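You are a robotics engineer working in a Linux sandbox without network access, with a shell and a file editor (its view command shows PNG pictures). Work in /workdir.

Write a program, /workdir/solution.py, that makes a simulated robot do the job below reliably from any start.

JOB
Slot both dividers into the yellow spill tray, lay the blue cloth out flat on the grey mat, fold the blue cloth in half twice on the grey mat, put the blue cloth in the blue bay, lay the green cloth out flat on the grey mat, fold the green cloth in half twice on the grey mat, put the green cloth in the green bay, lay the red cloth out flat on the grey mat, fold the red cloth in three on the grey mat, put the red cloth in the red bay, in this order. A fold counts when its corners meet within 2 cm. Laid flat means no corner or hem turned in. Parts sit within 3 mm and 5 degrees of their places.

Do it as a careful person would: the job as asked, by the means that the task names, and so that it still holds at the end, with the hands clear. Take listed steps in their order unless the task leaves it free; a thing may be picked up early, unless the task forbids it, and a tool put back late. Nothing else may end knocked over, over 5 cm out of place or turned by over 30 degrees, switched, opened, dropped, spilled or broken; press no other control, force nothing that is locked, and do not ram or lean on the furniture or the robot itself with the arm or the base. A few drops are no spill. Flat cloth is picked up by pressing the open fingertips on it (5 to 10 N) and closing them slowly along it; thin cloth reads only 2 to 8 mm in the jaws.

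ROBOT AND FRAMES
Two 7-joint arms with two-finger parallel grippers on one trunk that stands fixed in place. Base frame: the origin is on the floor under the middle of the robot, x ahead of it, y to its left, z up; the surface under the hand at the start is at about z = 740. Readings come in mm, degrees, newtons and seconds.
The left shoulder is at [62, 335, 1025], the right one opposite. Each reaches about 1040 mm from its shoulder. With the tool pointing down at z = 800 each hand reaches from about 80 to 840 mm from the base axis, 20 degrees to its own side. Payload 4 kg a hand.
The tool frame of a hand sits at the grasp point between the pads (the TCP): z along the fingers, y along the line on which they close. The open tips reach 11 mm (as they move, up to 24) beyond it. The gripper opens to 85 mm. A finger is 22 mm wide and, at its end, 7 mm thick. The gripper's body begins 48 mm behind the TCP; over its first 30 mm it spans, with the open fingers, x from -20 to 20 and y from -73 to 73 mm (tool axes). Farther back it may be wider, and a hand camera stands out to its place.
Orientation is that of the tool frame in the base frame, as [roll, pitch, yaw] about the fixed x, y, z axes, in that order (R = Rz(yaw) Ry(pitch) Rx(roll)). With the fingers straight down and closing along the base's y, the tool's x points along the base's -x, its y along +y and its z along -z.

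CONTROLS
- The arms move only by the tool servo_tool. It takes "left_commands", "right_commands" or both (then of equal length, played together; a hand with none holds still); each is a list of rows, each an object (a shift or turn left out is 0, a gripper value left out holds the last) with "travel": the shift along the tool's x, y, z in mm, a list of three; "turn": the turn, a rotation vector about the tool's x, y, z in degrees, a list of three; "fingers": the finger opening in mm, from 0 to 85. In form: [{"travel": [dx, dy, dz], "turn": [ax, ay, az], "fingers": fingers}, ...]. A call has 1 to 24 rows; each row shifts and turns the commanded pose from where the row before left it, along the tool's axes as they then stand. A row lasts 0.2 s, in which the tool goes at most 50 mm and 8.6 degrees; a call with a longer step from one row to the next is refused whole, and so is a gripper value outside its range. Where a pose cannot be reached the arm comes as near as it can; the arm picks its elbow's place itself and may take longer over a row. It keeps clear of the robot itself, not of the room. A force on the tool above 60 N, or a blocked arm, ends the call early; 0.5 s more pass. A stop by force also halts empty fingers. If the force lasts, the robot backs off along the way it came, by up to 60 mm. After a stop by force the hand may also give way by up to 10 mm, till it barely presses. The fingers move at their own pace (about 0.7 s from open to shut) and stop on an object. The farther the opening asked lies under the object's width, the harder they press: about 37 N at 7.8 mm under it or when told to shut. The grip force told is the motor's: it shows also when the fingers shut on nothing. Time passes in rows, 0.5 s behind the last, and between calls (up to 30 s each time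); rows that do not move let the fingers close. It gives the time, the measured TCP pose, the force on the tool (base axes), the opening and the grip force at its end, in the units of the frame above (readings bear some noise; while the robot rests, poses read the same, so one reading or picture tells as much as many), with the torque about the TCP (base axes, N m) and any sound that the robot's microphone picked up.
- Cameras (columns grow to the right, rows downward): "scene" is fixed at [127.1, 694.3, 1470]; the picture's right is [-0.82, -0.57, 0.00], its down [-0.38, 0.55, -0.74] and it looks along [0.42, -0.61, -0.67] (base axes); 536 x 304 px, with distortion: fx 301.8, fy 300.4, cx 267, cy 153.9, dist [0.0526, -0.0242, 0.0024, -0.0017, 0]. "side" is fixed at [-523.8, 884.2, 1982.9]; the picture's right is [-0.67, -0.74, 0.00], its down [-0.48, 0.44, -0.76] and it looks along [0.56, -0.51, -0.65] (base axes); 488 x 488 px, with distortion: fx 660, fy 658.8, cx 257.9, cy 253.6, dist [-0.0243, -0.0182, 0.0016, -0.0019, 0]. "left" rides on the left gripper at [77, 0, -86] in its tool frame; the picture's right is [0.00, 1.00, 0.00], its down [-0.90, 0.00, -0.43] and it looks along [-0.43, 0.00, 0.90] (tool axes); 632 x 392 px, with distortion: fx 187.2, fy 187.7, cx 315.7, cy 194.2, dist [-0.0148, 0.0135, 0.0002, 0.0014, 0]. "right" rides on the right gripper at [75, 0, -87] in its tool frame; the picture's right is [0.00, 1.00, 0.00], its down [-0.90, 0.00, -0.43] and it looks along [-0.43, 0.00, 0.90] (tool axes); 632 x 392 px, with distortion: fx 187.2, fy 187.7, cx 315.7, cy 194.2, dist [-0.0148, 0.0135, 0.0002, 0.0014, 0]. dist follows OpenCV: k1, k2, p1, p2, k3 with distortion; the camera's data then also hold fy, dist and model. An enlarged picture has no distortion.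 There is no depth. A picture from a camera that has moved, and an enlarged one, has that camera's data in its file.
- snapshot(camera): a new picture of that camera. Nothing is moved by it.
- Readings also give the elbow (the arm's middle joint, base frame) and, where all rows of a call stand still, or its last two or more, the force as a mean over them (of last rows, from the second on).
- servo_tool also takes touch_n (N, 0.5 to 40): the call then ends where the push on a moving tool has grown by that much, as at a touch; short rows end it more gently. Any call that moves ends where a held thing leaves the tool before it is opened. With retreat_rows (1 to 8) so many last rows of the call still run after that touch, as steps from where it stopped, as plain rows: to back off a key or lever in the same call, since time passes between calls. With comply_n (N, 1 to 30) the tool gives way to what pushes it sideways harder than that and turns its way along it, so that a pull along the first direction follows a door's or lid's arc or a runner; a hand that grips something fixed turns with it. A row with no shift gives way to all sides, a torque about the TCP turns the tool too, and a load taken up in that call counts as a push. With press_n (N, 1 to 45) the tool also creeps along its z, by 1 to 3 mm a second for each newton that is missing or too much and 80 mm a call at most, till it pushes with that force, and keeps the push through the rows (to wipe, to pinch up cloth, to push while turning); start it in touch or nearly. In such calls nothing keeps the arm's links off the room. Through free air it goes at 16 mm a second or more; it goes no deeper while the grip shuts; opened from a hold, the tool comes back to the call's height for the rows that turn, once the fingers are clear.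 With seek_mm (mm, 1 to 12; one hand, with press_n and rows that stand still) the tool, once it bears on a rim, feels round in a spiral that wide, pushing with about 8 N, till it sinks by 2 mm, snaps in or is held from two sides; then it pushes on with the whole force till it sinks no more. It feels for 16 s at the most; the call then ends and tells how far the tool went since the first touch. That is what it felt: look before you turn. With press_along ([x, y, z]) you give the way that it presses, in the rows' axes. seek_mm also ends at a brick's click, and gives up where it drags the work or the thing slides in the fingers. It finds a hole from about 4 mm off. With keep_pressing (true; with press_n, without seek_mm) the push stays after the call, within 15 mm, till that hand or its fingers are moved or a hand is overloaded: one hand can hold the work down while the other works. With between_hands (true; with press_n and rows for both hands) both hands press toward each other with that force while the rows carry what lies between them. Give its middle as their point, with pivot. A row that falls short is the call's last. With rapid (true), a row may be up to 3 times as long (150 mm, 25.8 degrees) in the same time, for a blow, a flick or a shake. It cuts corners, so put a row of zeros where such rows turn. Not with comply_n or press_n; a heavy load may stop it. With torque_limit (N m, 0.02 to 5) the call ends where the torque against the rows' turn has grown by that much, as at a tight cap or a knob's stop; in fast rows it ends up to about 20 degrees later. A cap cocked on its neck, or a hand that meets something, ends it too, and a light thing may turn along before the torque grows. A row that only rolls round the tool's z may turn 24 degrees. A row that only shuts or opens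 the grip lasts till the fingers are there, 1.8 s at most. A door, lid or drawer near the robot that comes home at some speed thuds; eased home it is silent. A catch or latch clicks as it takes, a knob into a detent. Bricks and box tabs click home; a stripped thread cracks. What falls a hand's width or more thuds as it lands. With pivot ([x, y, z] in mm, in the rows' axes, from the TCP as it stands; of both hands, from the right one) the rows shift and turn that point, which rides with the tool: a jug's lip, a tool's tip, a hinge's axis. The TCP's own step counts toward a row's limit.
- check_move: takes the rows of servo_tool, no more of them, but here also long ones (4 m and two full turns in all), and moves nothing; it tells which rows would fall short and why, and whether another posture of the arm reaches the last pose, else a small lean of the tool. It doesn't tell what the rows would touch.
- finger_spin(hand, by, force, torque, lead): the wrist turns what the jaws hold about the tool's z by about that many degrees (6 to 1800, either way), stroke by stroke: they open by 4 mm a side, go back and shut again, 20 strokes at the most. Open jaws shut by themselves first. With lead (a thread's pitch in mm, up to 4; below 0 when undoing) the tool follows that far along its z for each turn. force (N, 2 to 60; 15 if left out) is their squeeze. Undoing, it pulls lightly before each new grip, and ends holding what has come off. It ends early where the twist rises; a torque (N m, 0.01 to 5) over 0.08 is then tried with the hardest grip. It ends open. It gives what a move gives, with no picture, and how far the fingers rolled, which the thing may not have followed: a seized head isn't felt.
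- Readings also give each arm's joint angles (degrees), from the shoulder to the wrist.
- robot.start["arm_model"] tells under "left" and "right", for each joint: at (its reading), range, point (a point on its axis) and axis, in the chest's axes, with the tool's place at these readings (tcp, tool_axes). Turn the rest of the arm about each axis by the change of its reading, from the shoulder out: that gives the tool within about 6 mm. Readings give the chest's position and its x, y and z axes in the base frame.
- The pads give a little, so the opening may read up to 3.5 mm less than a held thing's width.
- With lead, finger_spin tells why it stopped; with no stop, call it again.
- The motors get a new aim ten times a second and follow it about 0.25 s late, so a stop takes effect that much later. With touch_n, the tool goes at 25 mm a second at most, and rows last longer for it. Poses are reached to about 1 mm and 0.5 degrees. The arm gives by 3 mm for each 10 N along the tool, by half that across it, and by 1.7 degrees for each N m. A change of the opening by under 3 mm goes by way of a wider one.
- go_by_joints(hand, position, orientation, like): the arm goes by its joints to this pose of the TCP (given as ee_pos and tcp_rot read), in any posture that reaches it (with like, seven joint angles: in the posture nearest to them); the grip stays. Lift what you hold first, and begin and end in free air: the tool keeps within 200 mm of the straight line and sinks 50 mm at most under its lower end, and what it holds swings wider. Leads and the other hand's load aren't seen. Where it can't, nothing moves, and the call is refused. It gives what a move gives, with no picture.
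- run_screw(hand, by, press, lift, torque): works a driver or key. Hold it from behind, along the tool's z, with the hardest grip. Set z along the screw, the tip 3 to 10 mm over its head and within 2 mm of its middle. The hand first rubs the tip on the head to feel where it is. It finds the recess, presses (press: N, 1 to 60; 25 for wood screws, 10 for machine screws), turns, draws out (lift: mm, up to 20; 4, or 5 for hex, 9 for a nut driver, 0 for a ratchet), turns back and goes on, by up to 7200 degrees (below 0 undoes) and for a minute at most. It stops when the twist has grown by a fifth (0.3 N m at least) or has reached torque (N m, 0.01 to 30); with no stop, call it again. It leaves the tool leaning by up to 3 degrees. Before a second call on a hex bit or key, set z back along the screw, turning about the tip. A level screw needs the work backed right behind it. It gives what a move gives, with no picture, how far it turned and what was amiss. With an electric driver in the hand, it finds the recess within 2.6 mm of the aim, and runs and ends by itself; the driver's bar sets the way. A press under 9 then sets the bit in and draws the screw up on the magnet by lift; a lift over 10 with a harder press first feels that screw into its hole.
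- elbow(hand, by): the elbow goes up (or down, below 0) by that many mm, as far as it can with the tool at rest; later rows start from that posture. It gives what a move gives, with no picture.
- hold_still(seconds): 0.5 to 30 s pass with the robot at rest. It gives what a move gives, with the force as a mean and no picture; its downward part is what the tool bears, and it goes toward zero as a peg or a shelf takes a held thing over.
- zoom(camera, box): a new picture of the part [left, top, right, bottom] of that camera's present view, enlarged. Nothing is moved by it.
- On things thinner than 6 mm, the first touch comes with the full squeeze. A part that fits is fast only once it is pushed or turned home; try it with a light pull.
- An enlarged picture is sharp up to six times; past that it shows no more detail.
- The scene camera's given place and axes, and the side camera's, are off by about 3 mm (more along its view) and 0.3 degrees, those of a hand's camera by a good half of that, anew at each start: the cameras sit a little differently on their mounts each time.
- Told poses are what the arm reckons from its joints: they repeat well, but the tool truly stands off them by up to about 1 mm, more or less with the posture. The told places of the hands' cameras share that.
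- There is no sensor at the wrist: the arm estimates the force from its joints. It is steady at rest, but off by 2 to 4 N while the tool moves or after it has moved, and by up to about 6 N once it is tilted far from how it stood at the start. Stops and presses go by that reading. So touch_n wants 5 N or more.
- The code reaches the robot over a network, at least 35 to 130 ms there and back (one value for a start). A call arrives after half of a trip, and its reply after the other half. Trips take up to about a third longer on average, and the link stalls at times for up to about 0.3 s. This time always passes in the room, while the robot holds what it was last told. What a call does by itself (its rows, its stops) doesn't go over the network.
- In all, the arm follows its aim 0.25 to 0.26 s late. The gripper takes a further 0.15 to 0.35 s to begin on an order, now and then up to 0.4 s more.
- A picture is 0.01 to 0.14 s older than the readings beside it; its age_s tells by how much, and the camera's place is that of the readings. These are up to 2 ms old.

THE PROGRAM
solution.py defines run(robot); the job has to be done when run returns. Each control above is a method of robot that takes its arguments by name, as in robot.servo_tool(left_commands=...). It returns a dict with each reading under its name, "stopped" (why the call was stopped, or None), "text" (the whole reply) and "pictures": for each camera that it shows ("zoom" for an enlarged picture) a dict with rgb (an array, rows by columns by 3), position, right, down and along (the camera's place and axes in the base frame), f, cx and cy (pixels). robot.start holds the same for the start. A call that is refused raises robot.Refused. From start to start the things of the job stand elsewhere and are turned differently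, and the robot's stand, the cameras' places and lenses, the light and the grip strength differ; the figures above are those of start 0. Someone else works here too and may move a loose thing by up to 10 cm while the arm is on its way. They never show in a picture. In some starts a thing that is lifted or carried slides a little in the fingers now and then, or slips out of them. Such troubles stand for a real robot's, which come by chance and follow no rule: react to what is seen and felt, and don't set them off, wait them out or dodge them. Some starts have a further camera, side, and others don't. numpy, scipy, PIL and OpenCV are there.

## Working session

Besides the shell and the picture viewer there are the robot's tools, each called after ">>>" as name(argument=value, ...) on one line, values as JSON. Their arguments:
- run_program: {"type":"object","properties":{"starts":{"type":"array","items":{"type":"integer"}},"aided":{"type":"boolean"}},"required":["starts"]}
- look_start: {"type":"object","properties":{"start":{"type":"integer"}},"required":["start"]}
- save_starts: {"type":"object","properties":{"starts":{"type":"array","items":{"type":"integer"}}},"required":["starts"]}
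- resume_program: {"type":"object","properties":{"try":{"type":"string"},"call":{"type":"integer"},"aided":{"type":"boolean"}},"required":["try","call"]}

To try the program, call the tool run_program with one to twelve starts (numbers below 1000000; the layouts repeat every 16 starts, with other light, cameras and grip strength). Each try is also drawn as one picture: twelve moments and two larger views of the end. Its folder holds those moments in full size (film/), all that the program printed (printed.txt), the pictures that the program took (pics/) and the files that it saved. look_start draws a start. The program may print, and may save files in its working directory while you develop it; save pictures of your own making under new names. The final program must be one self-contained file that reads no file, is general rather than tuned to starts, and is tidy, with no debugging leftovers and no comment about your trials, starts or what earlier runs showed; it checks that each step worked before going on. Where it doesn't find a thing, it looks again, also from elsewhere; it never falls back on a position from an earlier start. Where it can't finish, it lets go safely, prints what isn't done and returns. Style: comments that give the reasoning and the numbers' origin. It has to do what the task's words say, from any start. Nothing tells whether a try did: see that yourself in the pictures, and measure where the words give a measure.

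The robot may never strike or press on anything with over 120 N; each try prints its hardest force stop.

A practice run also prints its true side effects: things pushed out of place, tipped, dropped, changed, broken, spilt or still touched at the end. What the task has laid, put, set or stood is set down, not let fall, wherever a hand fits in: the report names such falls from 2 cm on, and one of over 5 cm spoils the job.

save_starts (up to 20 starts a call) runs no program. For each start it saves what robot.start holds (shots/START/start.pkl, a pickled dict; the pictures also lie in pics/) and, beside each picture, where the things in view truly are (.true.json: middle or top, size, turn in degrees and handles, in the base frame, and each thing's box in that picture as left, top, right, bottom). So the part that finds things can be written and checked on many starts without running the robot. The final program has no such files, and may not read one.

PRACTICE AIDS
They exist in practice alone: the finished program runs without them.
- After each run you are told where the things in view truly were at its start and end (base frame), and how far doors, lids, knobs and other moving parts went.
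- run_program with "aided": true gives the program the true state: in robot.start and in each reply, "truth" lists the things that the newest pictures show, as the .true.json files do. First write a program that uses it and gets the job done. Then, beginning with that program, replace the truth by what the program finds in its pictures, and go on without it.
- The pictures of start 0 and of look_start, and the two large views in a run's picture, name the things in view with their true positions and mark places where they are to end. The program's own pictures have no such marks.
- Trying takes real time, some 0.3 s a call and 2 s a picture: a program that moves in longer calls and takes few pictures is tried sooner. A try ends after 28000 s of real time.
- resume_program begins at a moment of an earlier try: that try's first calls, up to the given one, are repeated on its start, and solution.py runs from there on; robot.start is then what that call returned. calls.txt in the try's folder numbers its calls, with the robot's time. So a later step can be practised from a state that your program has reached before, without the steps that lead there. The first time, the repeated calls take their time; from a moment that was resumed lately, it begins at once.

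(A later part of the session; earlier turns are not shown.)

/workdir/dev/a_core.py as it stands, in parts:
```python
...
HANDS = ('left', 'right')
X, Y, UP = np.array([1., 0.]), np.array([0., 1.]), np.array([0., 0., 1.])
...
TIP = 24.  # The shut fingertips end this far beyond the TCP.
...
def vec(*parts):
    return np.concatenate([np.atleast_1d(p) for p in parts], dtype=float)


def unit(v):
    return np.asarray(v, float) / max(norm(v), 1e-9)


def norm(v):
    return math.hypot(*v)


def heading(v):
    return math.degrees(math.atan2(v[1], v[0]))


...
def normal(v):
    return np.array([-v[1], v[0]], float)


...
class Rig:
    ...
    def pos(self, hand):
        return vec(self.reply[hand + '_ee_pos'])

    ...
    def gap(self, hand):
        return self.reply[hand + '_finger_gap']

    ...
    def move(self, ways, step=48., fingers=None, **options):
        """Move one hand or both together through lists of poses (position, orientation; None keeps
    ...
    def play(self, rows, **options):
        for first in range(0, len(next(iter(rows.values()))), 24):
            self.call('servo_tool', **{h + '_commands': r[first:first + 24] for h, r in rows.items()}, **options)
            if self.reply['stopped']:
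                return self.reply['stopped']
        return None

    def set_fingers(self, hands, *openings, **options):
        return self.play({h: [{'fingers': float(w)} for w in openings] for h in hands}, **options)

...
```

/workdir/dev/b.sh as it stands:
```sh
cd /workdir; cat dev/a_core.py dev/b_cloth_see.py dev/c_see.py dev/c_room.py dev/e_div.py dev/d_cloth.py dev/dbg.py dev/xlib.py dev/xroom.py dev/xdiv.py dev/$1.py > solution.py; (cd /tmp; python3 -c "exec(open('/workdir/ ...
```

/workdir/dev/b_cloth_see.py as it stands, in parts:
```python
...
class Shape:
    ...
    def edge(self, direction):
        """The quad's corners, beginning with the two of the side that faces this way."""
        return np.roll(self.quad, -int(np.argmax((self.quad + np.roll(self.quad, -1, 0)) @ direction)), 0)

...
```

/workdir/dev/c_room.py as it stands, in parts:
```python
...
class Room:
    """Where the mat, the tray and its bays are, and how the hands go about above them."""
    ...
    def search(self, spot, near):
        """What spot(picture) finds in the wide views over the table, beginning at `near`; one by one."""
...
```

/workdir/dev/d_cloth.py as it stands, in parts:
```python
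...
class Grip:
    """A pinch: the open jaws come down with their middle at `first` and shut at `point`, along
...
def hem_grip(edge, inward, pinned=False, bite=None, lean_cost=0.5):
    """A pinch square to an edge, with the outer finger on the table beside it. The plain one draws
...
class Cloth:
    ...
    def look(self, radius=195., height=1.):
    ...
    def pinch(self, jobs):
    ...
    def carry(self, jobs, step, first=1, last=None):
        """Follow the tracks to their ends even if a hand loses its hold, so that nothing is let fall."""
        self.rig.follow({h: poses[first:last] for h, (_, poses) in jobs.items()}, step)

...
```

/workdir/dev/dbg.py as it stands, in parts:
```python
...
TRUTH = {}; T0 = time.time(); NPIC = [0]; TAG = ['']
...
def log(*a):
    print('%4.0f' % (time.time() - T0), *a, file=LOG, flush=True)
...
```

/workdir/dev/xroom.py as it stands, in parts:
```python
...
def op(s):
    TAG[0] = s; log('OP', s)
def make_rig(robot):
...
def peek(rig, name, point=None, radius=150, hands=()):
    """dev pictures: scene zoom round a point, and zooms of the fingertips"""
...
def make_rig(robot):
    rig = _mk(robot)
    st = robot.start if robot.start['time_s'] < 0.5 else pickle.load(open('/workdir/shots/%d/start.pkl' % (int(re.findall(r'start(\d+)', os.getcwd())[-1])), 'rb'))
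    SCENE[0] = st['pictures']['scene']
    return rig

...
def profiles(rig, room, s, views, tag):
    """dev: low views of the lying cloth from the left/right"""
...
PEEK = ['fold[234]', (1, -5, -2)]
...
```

View /tmp/m.png

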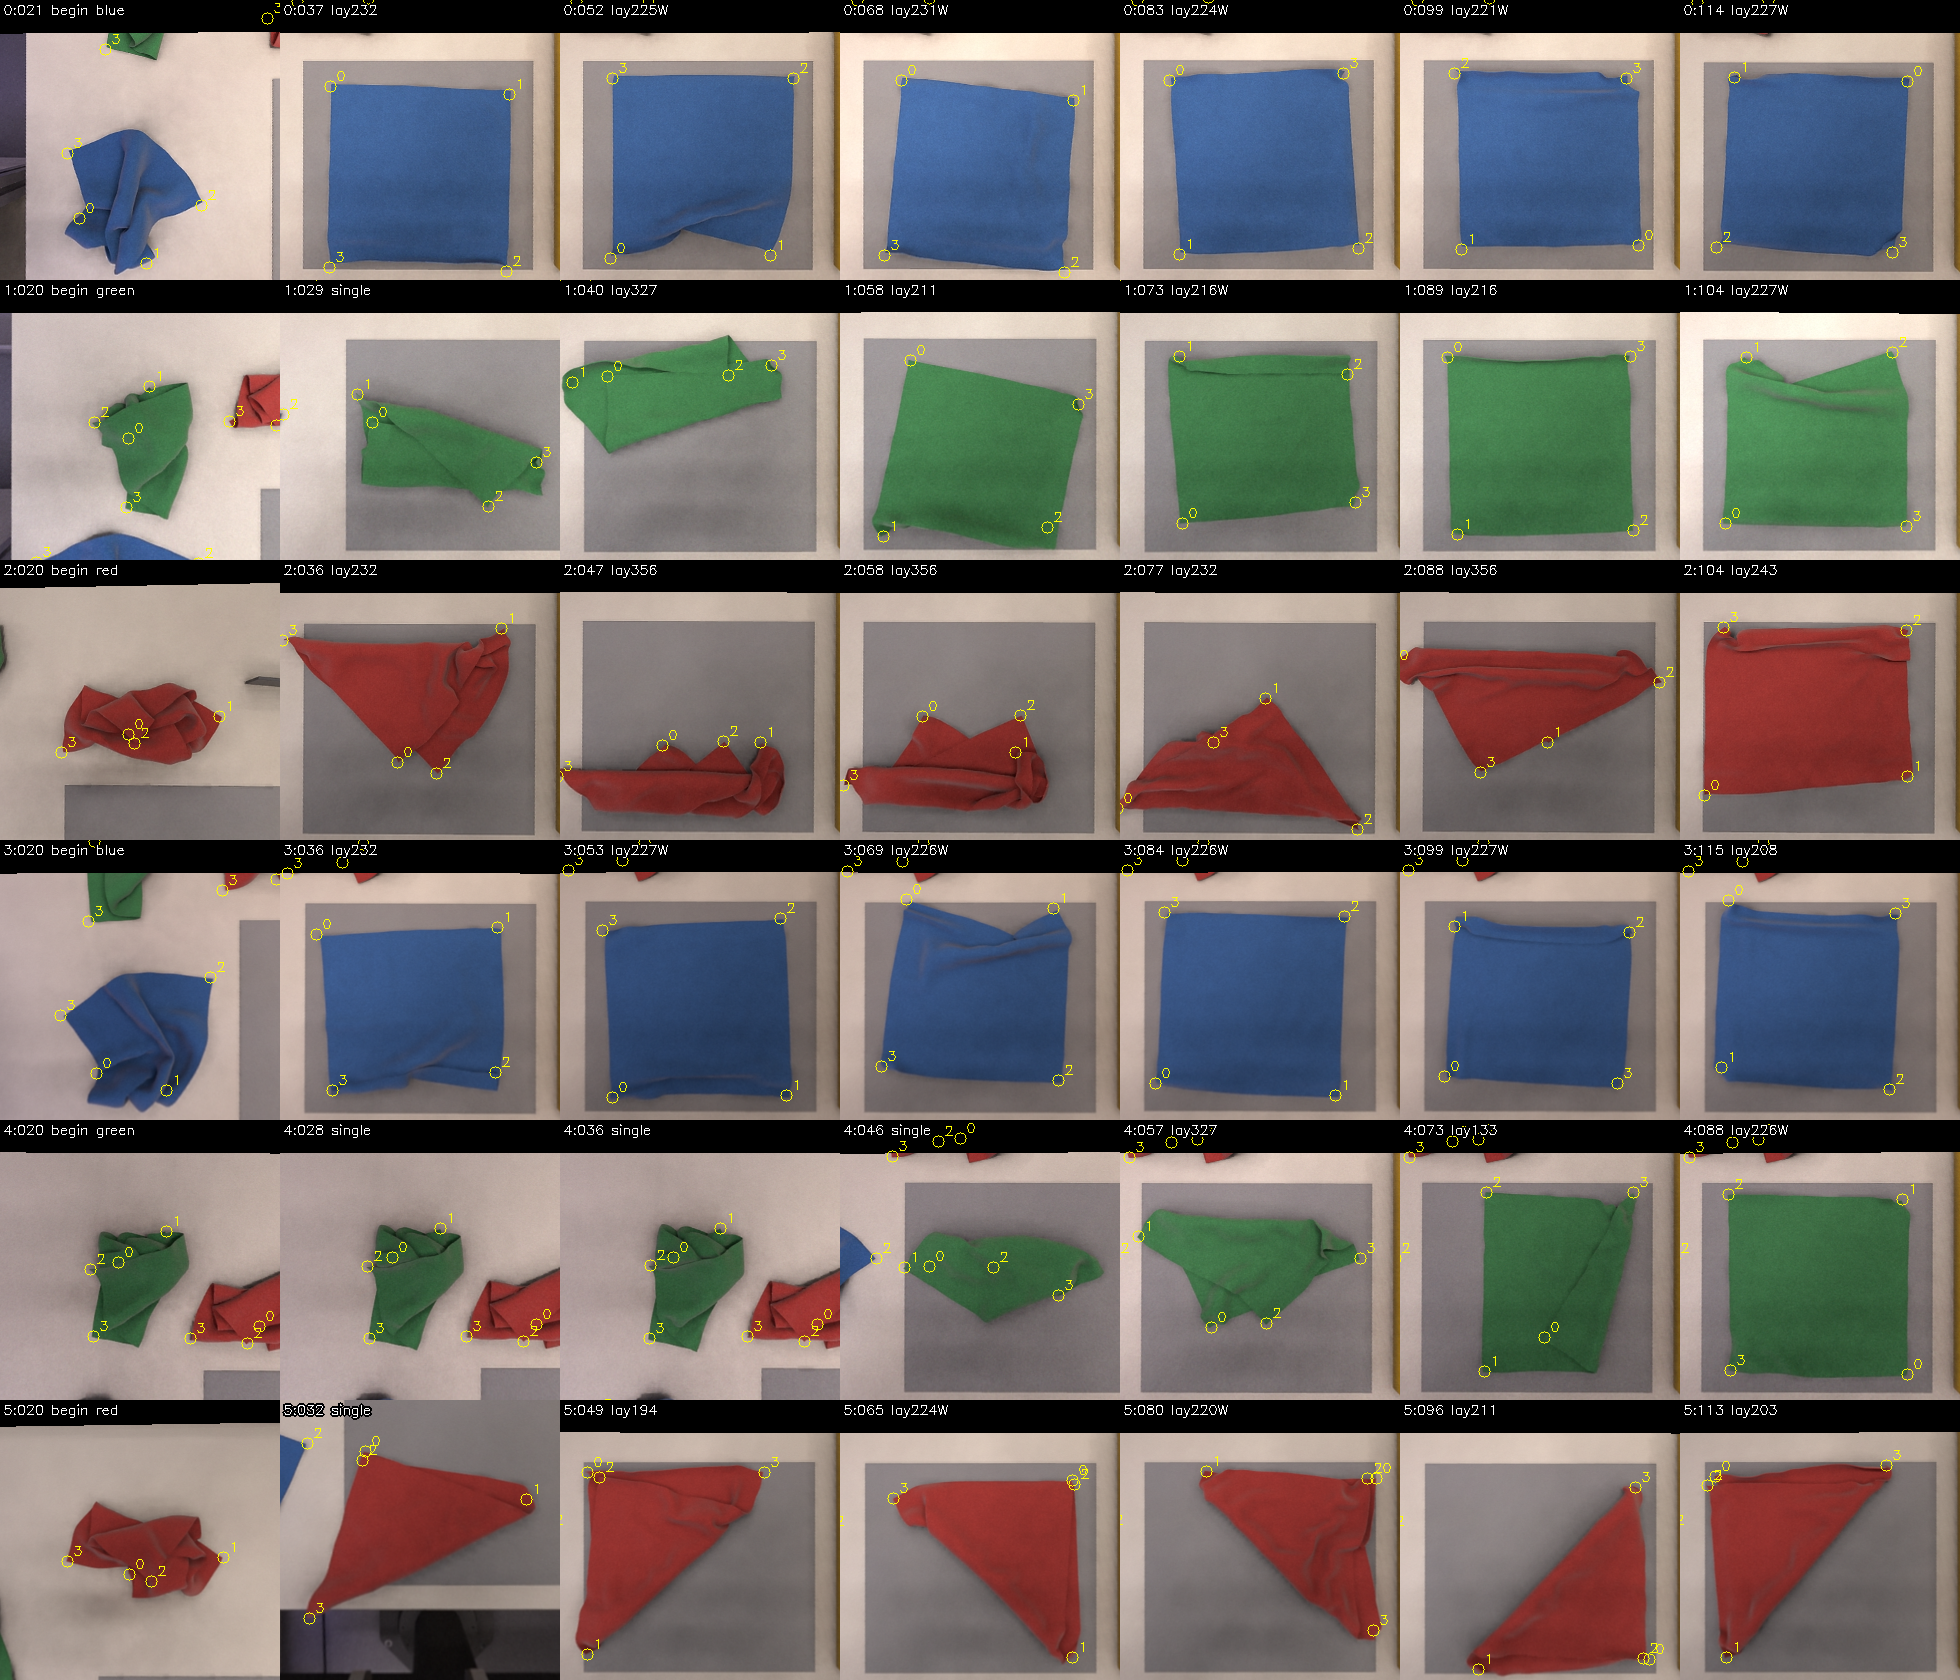

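```bash
cd /workdir && cat > dev/trace.py <<'EOF'
import sys,re,json,numpy as np
# trace.py regex rundirs: held corners (ahead, height) relative to the tips' place at the end of the carry, through the release
for d in sys.argv[2:]:
    for blk in open(d+'/log.txt').read().split(' OP ')[1:]:
        name=blk.split('\n')[0]
        if not re.match(sys.argv[1],name) or 'REGRIP' not in blk: continue
        L=blk.split('\n'); ev=[]
        for i,l in enumerate(L):
            if re.search(r'#\d+ t=',l) and i+1<len(L) and ' K ' in L[i+1]:
                P=[np.array(x.split(),float) for x in re.findall(r'p=\[(.*?)\]',l)]
                ev.append((i,P,np.array(json.loads(L[i+1].split(' K ')[1])),re.findall(r'gap=([\d.]+)',l)))
        r=[i for i,l in enumerate(L) if 'REGRIP' in l][0]; k=max(j for j,e in enumerate(ev) if e[0]<r)
        seq=ev[k-4:k+4]; 
        if any(len(e[1])!=2 for e in seq): continue
        ahead=(seq[2][1][0]-seq[1][1][0])[:2]; ahead/=np.linalg.norm(ahead)
        for h in (0,1):
            o=seq[0][1][h]; 
            for c in np.flatnonzero(np.linalg.norm(seq[0][2][:,:2]-o[:2],axis=1)<50):
                print(d[-8:],name,h,c,'side%3d'%abs(np.cross(ahead,seq[0][2][c,:2]-o[:2])),*['%4d,%-3d'%((e[2][c,:2]-o[:2])@ahead,e[2][c,2]-741) for e in seq],seq[0][3][h],seq[3][3][h])
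EOF
echo "carry open sweep shut back place open withdraw"; python3 dev/trace.py 'lay.*W|fold' runs/034_start{0,3,10,4,9,6} 2>/dev/null; RAW=1 python3 dev/show.py 4 480 $(python3 - <<'EOF'
import re
for d in ('runs/034_start6','runs/034_start9'):
    for n in re.findall(r'#(\d+) zoom \w+ ph',open(d+'/log.txt').read()): print(d+'/p%03d.pkl'%int(n))
EOF
)
```

```text
carry open sweep shut back place open withdraw
4_start0 lay225W 0 0 side 14    0,4      0,14    13,15    20,11   -39,77    21,12    26,15    26,15  2.3 1.6
4_start0 lay225W 1 1 side  0    0,26     0,26    21,3     21,3     26,3     26,3     26,3     26,3   1.6 0.0
4_start0 lay231W 0 3 side 14    1,5      0,15    12,14    22,13   -38,77    22,13    24,13    24,13  2.3 1.6
4_start0 lay231W 1 2 side  9    0,12   -10,14    37,25    27,22   -23,85    29,26    35,25    52,10  2.9 1.6
4_start0 lay224W 0 0 side  5    0,5      8,13    10,14    21,10   -37,73    21,11    25,10    26,10  2.3 1.6
4_start0 lay224W 1 3 side  6    0,12    -4,20    28,12    19,12   -39,77    20,13    26,14    32,8   2.3 2.0
4_start0 lay221W 0 2 side  4    0,11    -5,9      8,7     19,15   -38,75    20,16    25,17    34,11  2.3 3.2
4_start0 lay221W 1 3 side 12   -1,10    -8,13     8,20    19,16   -34,78    21,16    24,15    27,10  2.9 2.3
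4_start0 lay227W 0 1 side  7    0,5      0,20    27,14    21,16   -32,79    24,15    29,14    32,15  2.9 2.3
4_start0 lay227W 1 0 side 11    0,6     -1,19    11,13    19,13   -37,78    21,13    24,11    25,10  2.3 1.6
4_start3 lay227W 0 0 side 11    0,12     0,20    30,1     22,1    -43,69    19,2     28,2     34,1   2.9 2.1
4_start3 lay227W 1 1 side 10    0,6      1,13    15,14    23,11   -34,77    23,13    30,10    30,9   2.5 1.5
4_start3 lay226W 0 0 side 12    0,4    -11,4      8,5     20,4     46,13    49,11    52,8     54,9   3.2 0.0
4_start3 lay226W 1 1 side  9    0,16    -9,21    14,17    20,21   -34,81    22,22    27,19    41,1   2.9 1.5
4_start3 lay226W 0 3 side  4    0,33     9,33    28,15    18,20   -33,83    21,19    17,15    31,9   1.5 2.1
4_start3 lay226W 1 2 side  8    0,8      0,13    15,14    18,14   -37,77    21,16    26,11    27,10  2.5 1.5
4_start3 lay227W 0 1 side  6   -2,1    -11,4      6,4     20,8    -38,72    19,8     14,8     13,3   2.5 2.1
4_start3 lay227W 1 2 side  0    0,14    -5,14    19,10    25,10   -32,76    25,16    20,13     8,20  2.5 2.1
_start10 lay233W 0 2 side  7    0,5      1,25    14,16    19,14   -35,78    21,14    25,13    28,11  2.1 1.6
_start10 lay233W 1 3 side  8    0,6      0,9     11,13    18,17   -32,80    21,17    19,18    26,21  2.1 1.6
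_start10 lay228W 0 1 side 10    0,13     1,17    13,11    21,13   -35,77    23,15    26,13    28,13  2.3 1.6
_start10 lay228W 1 2 side  7    0,6      7,22    26,12    20,16   -35,79    23,16    29,18    34,13  2.3 1.6
_start10 lay228W 0 0 side 15    0,8      0,20    13,15    20,13   -34,78    23,14    28,11    29,10  2.3 1.6
_start10 lay228W 1 3 side  5    0,13     1,16    22,11    21,5    -41,70    21,6     26,4     32,1   2.1 1.6
_start10 lay224W 0 1 side 10   -1,14    -7,19    22,15    21,15   -33,79    23,15    23,9     32,9   2.1 1.6
_start10 lay224W 1 0 side 15    0,6     -1,20    12,14    19,12   -36,77    20,13    26,12    29,9   2.3 1.6
_start10 lay225W 0 2 side 11    1,12    10,20    18,12    24,3     25,10    26,3     26,4     25,9   2.1 0.0
_start10 lay225W 1 1 side  7    0,11     1,18    18,2     21,2    -46,66    18,3     16,3     18,4   2.3 1.6
4_start4 lay226W 0 2 side 10    0,9     -7,23    22,14    21,14   -34,78    23,17    28,16    33,7   2.9 1.6
4_start4 lay226W 1 1 side  2    1,27    12,29    29,5     25,1    -34,61    25,1     27,1     28,1   2.3 1.6
4_start4 lay224W 0 2 side  7    0,9     -4,14    24,11    21,11   -36,73    23,12    20,17    28,19  2.9 2.1
4_start4 lay224W 1 3 side 11   -4,21     6,23    13,18    20,15   -35,78    23,15    28,14    30,11  8.3 1.6
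4_start4 lay230W 0 1 side 16   -1,9     -9,10     5,10    15,9     22,17    35,3     38,5     36,1   2.9 0.0
4_start4 lay230W 1 0 side  0  -24,4    -24,4    -24,9      6,28    24,5     24,5     24,5     24,5   0.0 0.0
4_start9 lay226W 0 0 side 11  -11,3    -23,3     -9,9      3,27    37,1     38,1     38,1     37,1   2.4 0.0
4_start9 lay226W 1 1 side 12    0,6      1,15    10,13    19,13   -35,77    22,14    27,12    28,11  2.4 1.8
4_start9 lay227W 0 1 side 10    0,13     0,18    12,16    19,14   -35,79    22,14    19,10    31,7   2.4 1.8
4_start9 lay227W 1 2 side  4   -1,3      0,23    34,14    22,12   -35,76    24,12    29,11    39,6   2.8 2.4
4_start9 fold4 0 0 side 13   31,1     31,1     31,1     31,1     31,1     31,1     31,1     31,1   2.8 2.8
4_start9 fold4 0 1 side 11   25,9     25,9     26,9     27,3     27,11    28,7     27,6     27,8   2.8 2.8
4_start9 fold4 0 2 side 15    0,34     6,40    26,33    18,30   -28,90    28,29    29,28    40,10  2.8 2.8
4_start9 fold4 0 3 side 14    1,8     -7,14    11,20    18,19   -35,84    23,22    19,22    22,25  2.8 2.8
4_start6 fold2 0 2 side 12   -1,10    -5,13    11,19    15,29   -19,80    -7,70    -3,43    39,6   2.9 2.4
4_start6 fold2 0 3 side 14   18,12    20,8     19,12    19,10    18,15    18,15    18,15    20,6   2.9 2.4
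4_start6 fold2 1 0 side 13   28,7     28,6     29,6     29,3     29,11    29,11    29,9     29,9   3.2 1.6
4_start6 fold2 1 1 side  2    0,8    -10,16    20,25    16,27    -4,71    -4,71    37,8     37,8   3.2 1.6
```

View /tmp/m.png

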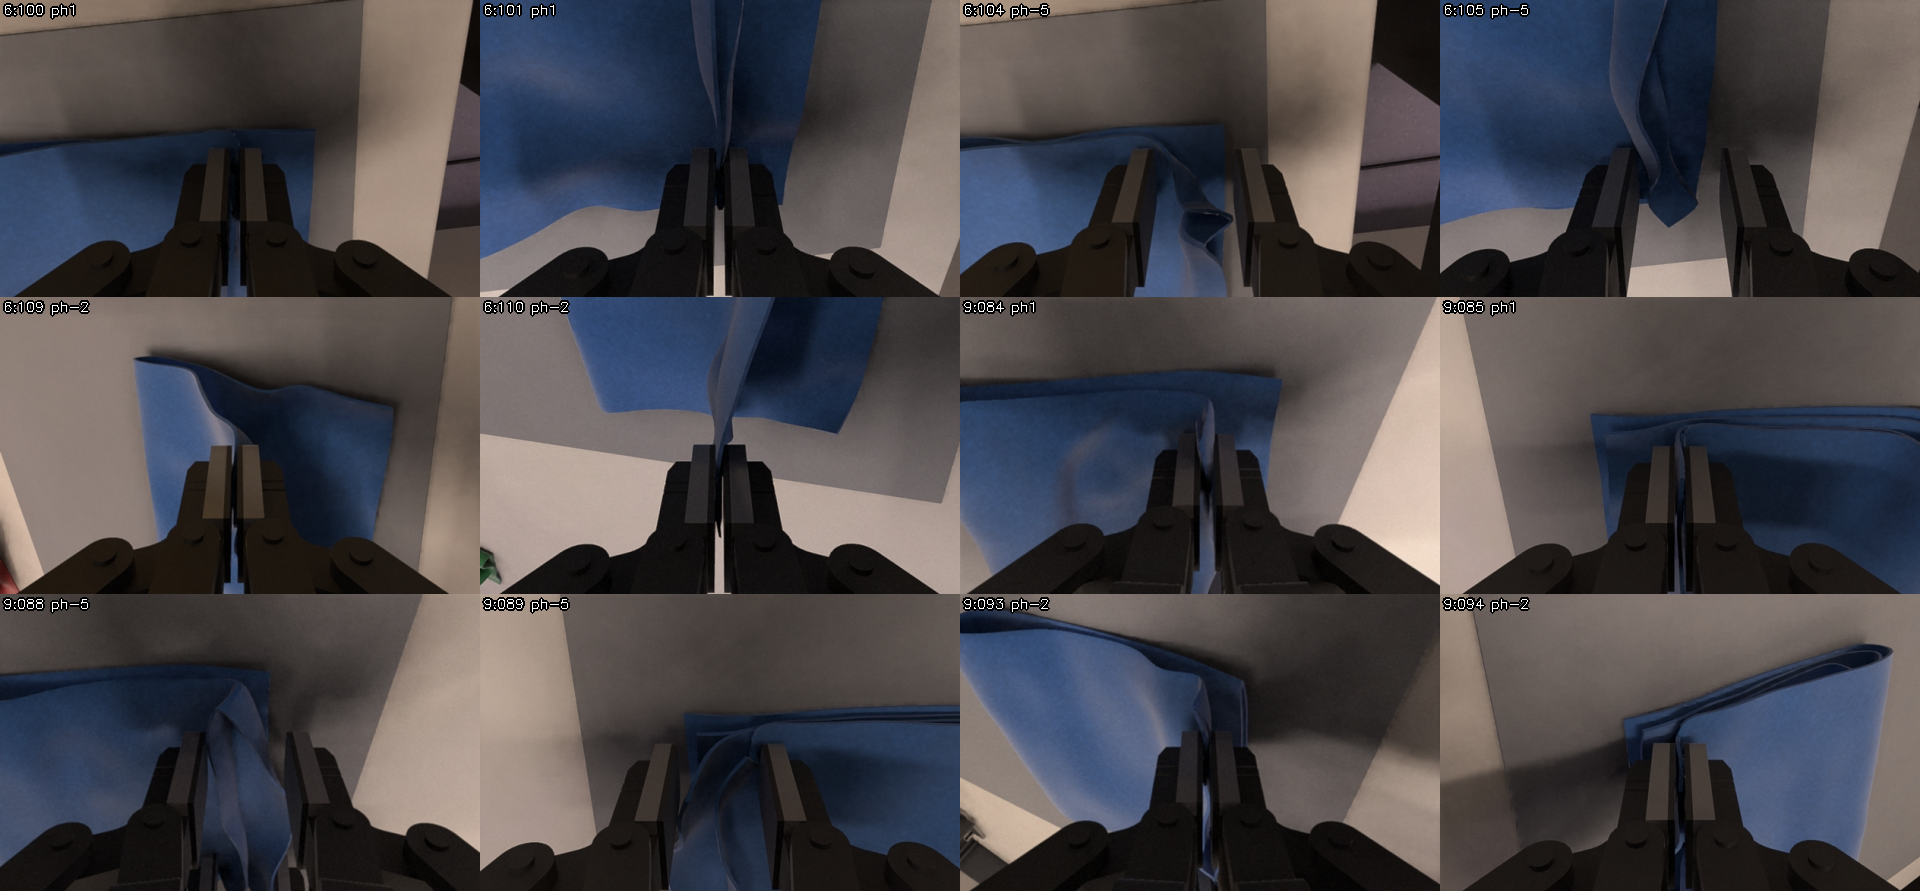

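```bash
cd /workdir
grep -n "OP \|zoom" runs/034_start9/log.txt | sed -n '10,40p' | tr '\n' ' '; cat > dev/x19.py <<'EOF'
def quick_room(rig):
    room = Room(rig); room.mat = vec(TRUTH['grey mat']['top'][:2]); room.tray = vec(room.mat + (30, -350), 0)
    room.labels = {'blue': vec(-85, 67), 'green': vec(85, 67), 'red': vec(0, -83)}
    return room
def scoop_fold(C, shape, open_side, tilt=38., entry=55., side=20., lift=35., depth=14., width=30.):
    rig = C.rig; a, b, c, d = shape.edge(-Y); e = unit(b - a); inward = normal(e)
    (o, to_o), (s, to_s) = ((b, c), (a, d)) if e @ open_side > 0 else ((a, d), (b, c))
    u = unit(s - o); to_u = unit(to_s - to_o); ahead = unit(to_o - o)
    A = hem_grip(s + 20 * u, inward, True); A.slant_cost = 0.1
    B = Grip(None, o + side * u + depth * inward, inward, width, tilt, 1.); B.slant_cost = 0.5
    back = heading(-inward); held = 18.
    def arc_(p, end, slants): return [(p + k * (end - p), z, 0, sl, back) for (k, z), sl in zip(((0.1, 42), (0.5, 90), (0.9, 32), (1, 10)), slants)]
    ta = [(A.point + 8 * inward, lift, 0)] + arc_(A.point, to_s + 20 * to_u - 32 * ahead, (0, 0, 0, 0))
    tb = [(o + entry * u + depth * inward, 5, 0)] + arc_(B.point, to_o + side * to_u - held * ahead, (tilt / 3, tilt, tilt + 35, tilt + 45))
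    plan = C.plan([(0, dict(zip(order, ((A, ta), (B, tb)))), order) for order in (HANDS, HANDS[::-1])])
    jobs, (ha, hb) = plan
    if not C.pinch({ha: jobs[ha]}): return
    C.carry({ha: jobs[ha]}, 20, 1, 2)
    rot = jobs[hb][1][0][1]; low = rot[:, 1] * -np.sign(rot[2, 1])
    def at(xy, z=0.8):
        "lower pad's edge over xy, the finger's back z above the mat"
        return vec(xy, C.z + z + 7 * abs(rot[2, 1]) + 11 * abs(rot[2, 0])) - low * width / 2 - (TIP - 1) * rot[:, 2], rot
    p0 = o + entry * u - 14 * inward
    rig.move({hb: [at(p0 - 50 * u, 120), at(p0, 50), at(p0)]}, fingers=width); peek(rig, 'entry', hands=[hb, ha])
    rig.move({hb: at(o + entry * u + depth * inward)}, step=8); peek(rig, 'in', hands=[hb])
    rig.move({hb: at(o + side * u + depth * inward)}, step=8); peek(rig, 'slid', hands=[hb])
    rig.move({hb: (rig.pos(hb) + low * width / 4 + 3 * UP, None)}, fingers=0); rig.set_fingers([hb], 0); peek(rig, 'shut', hands=[hb]); log('REGRIP', [rig.gap(h) for h in jobs])
    C.carry(jobs, 25, 2, 4); peek(rig, 'apex', hands=[hb])
    C.carry(jobs, 25, 4); peek(rig, 'end', hands=[hb])
    rig.play({ha: [{'fingers': 26.}], hb: [{'fingers': 12.}]})
    rig.move({ha: [(rig.pos(ha) + vec(34 * ahead, z), None) for z in (0, 60)], hb: [(rig.pos(hb) - 28 * rig.rot(hb)[:, 2] + z * UP, None) for z in (0, 60)]}, step=10)
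def run(robot):
    rig = make_rig(robot); room = quick_room(rig); C = Cloth(rig, room, 'blue'); C.place = room.mat; PEEK[0] = 'none'
    op('begin blue'); s = C.look(170, 3)
    op('fold4'); scoop_fold(C, s, X); s = C.look(170, 5)
    profiles(rig, room, s, [('left', -90)], 'side')
EOF
bash dev/b.sh x19
```

```text
74: 194 OP lay226W 111: 287 #52 zoom left lay226W 114: 288 OP lay227W 152: 411 #68 zoom left lay227W 155: 412 OP fold1 175: 487 #77 zoom left fold1 178: 488 OP fold4 194: 545 #84 zoom right ph1 195: 547 #85 zoom left ph1 201: 563 #88 zoom right ph-5 202: 565 #89 zoom left ph-5 212: 598 #93 zoom right ph-2 213: 600 #94 zoom left ph-2 223: 642 #100 zoom left fold4 226: 643 OP stow 246: 720 #109 zoom right stow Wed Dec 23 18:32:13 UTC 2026
```

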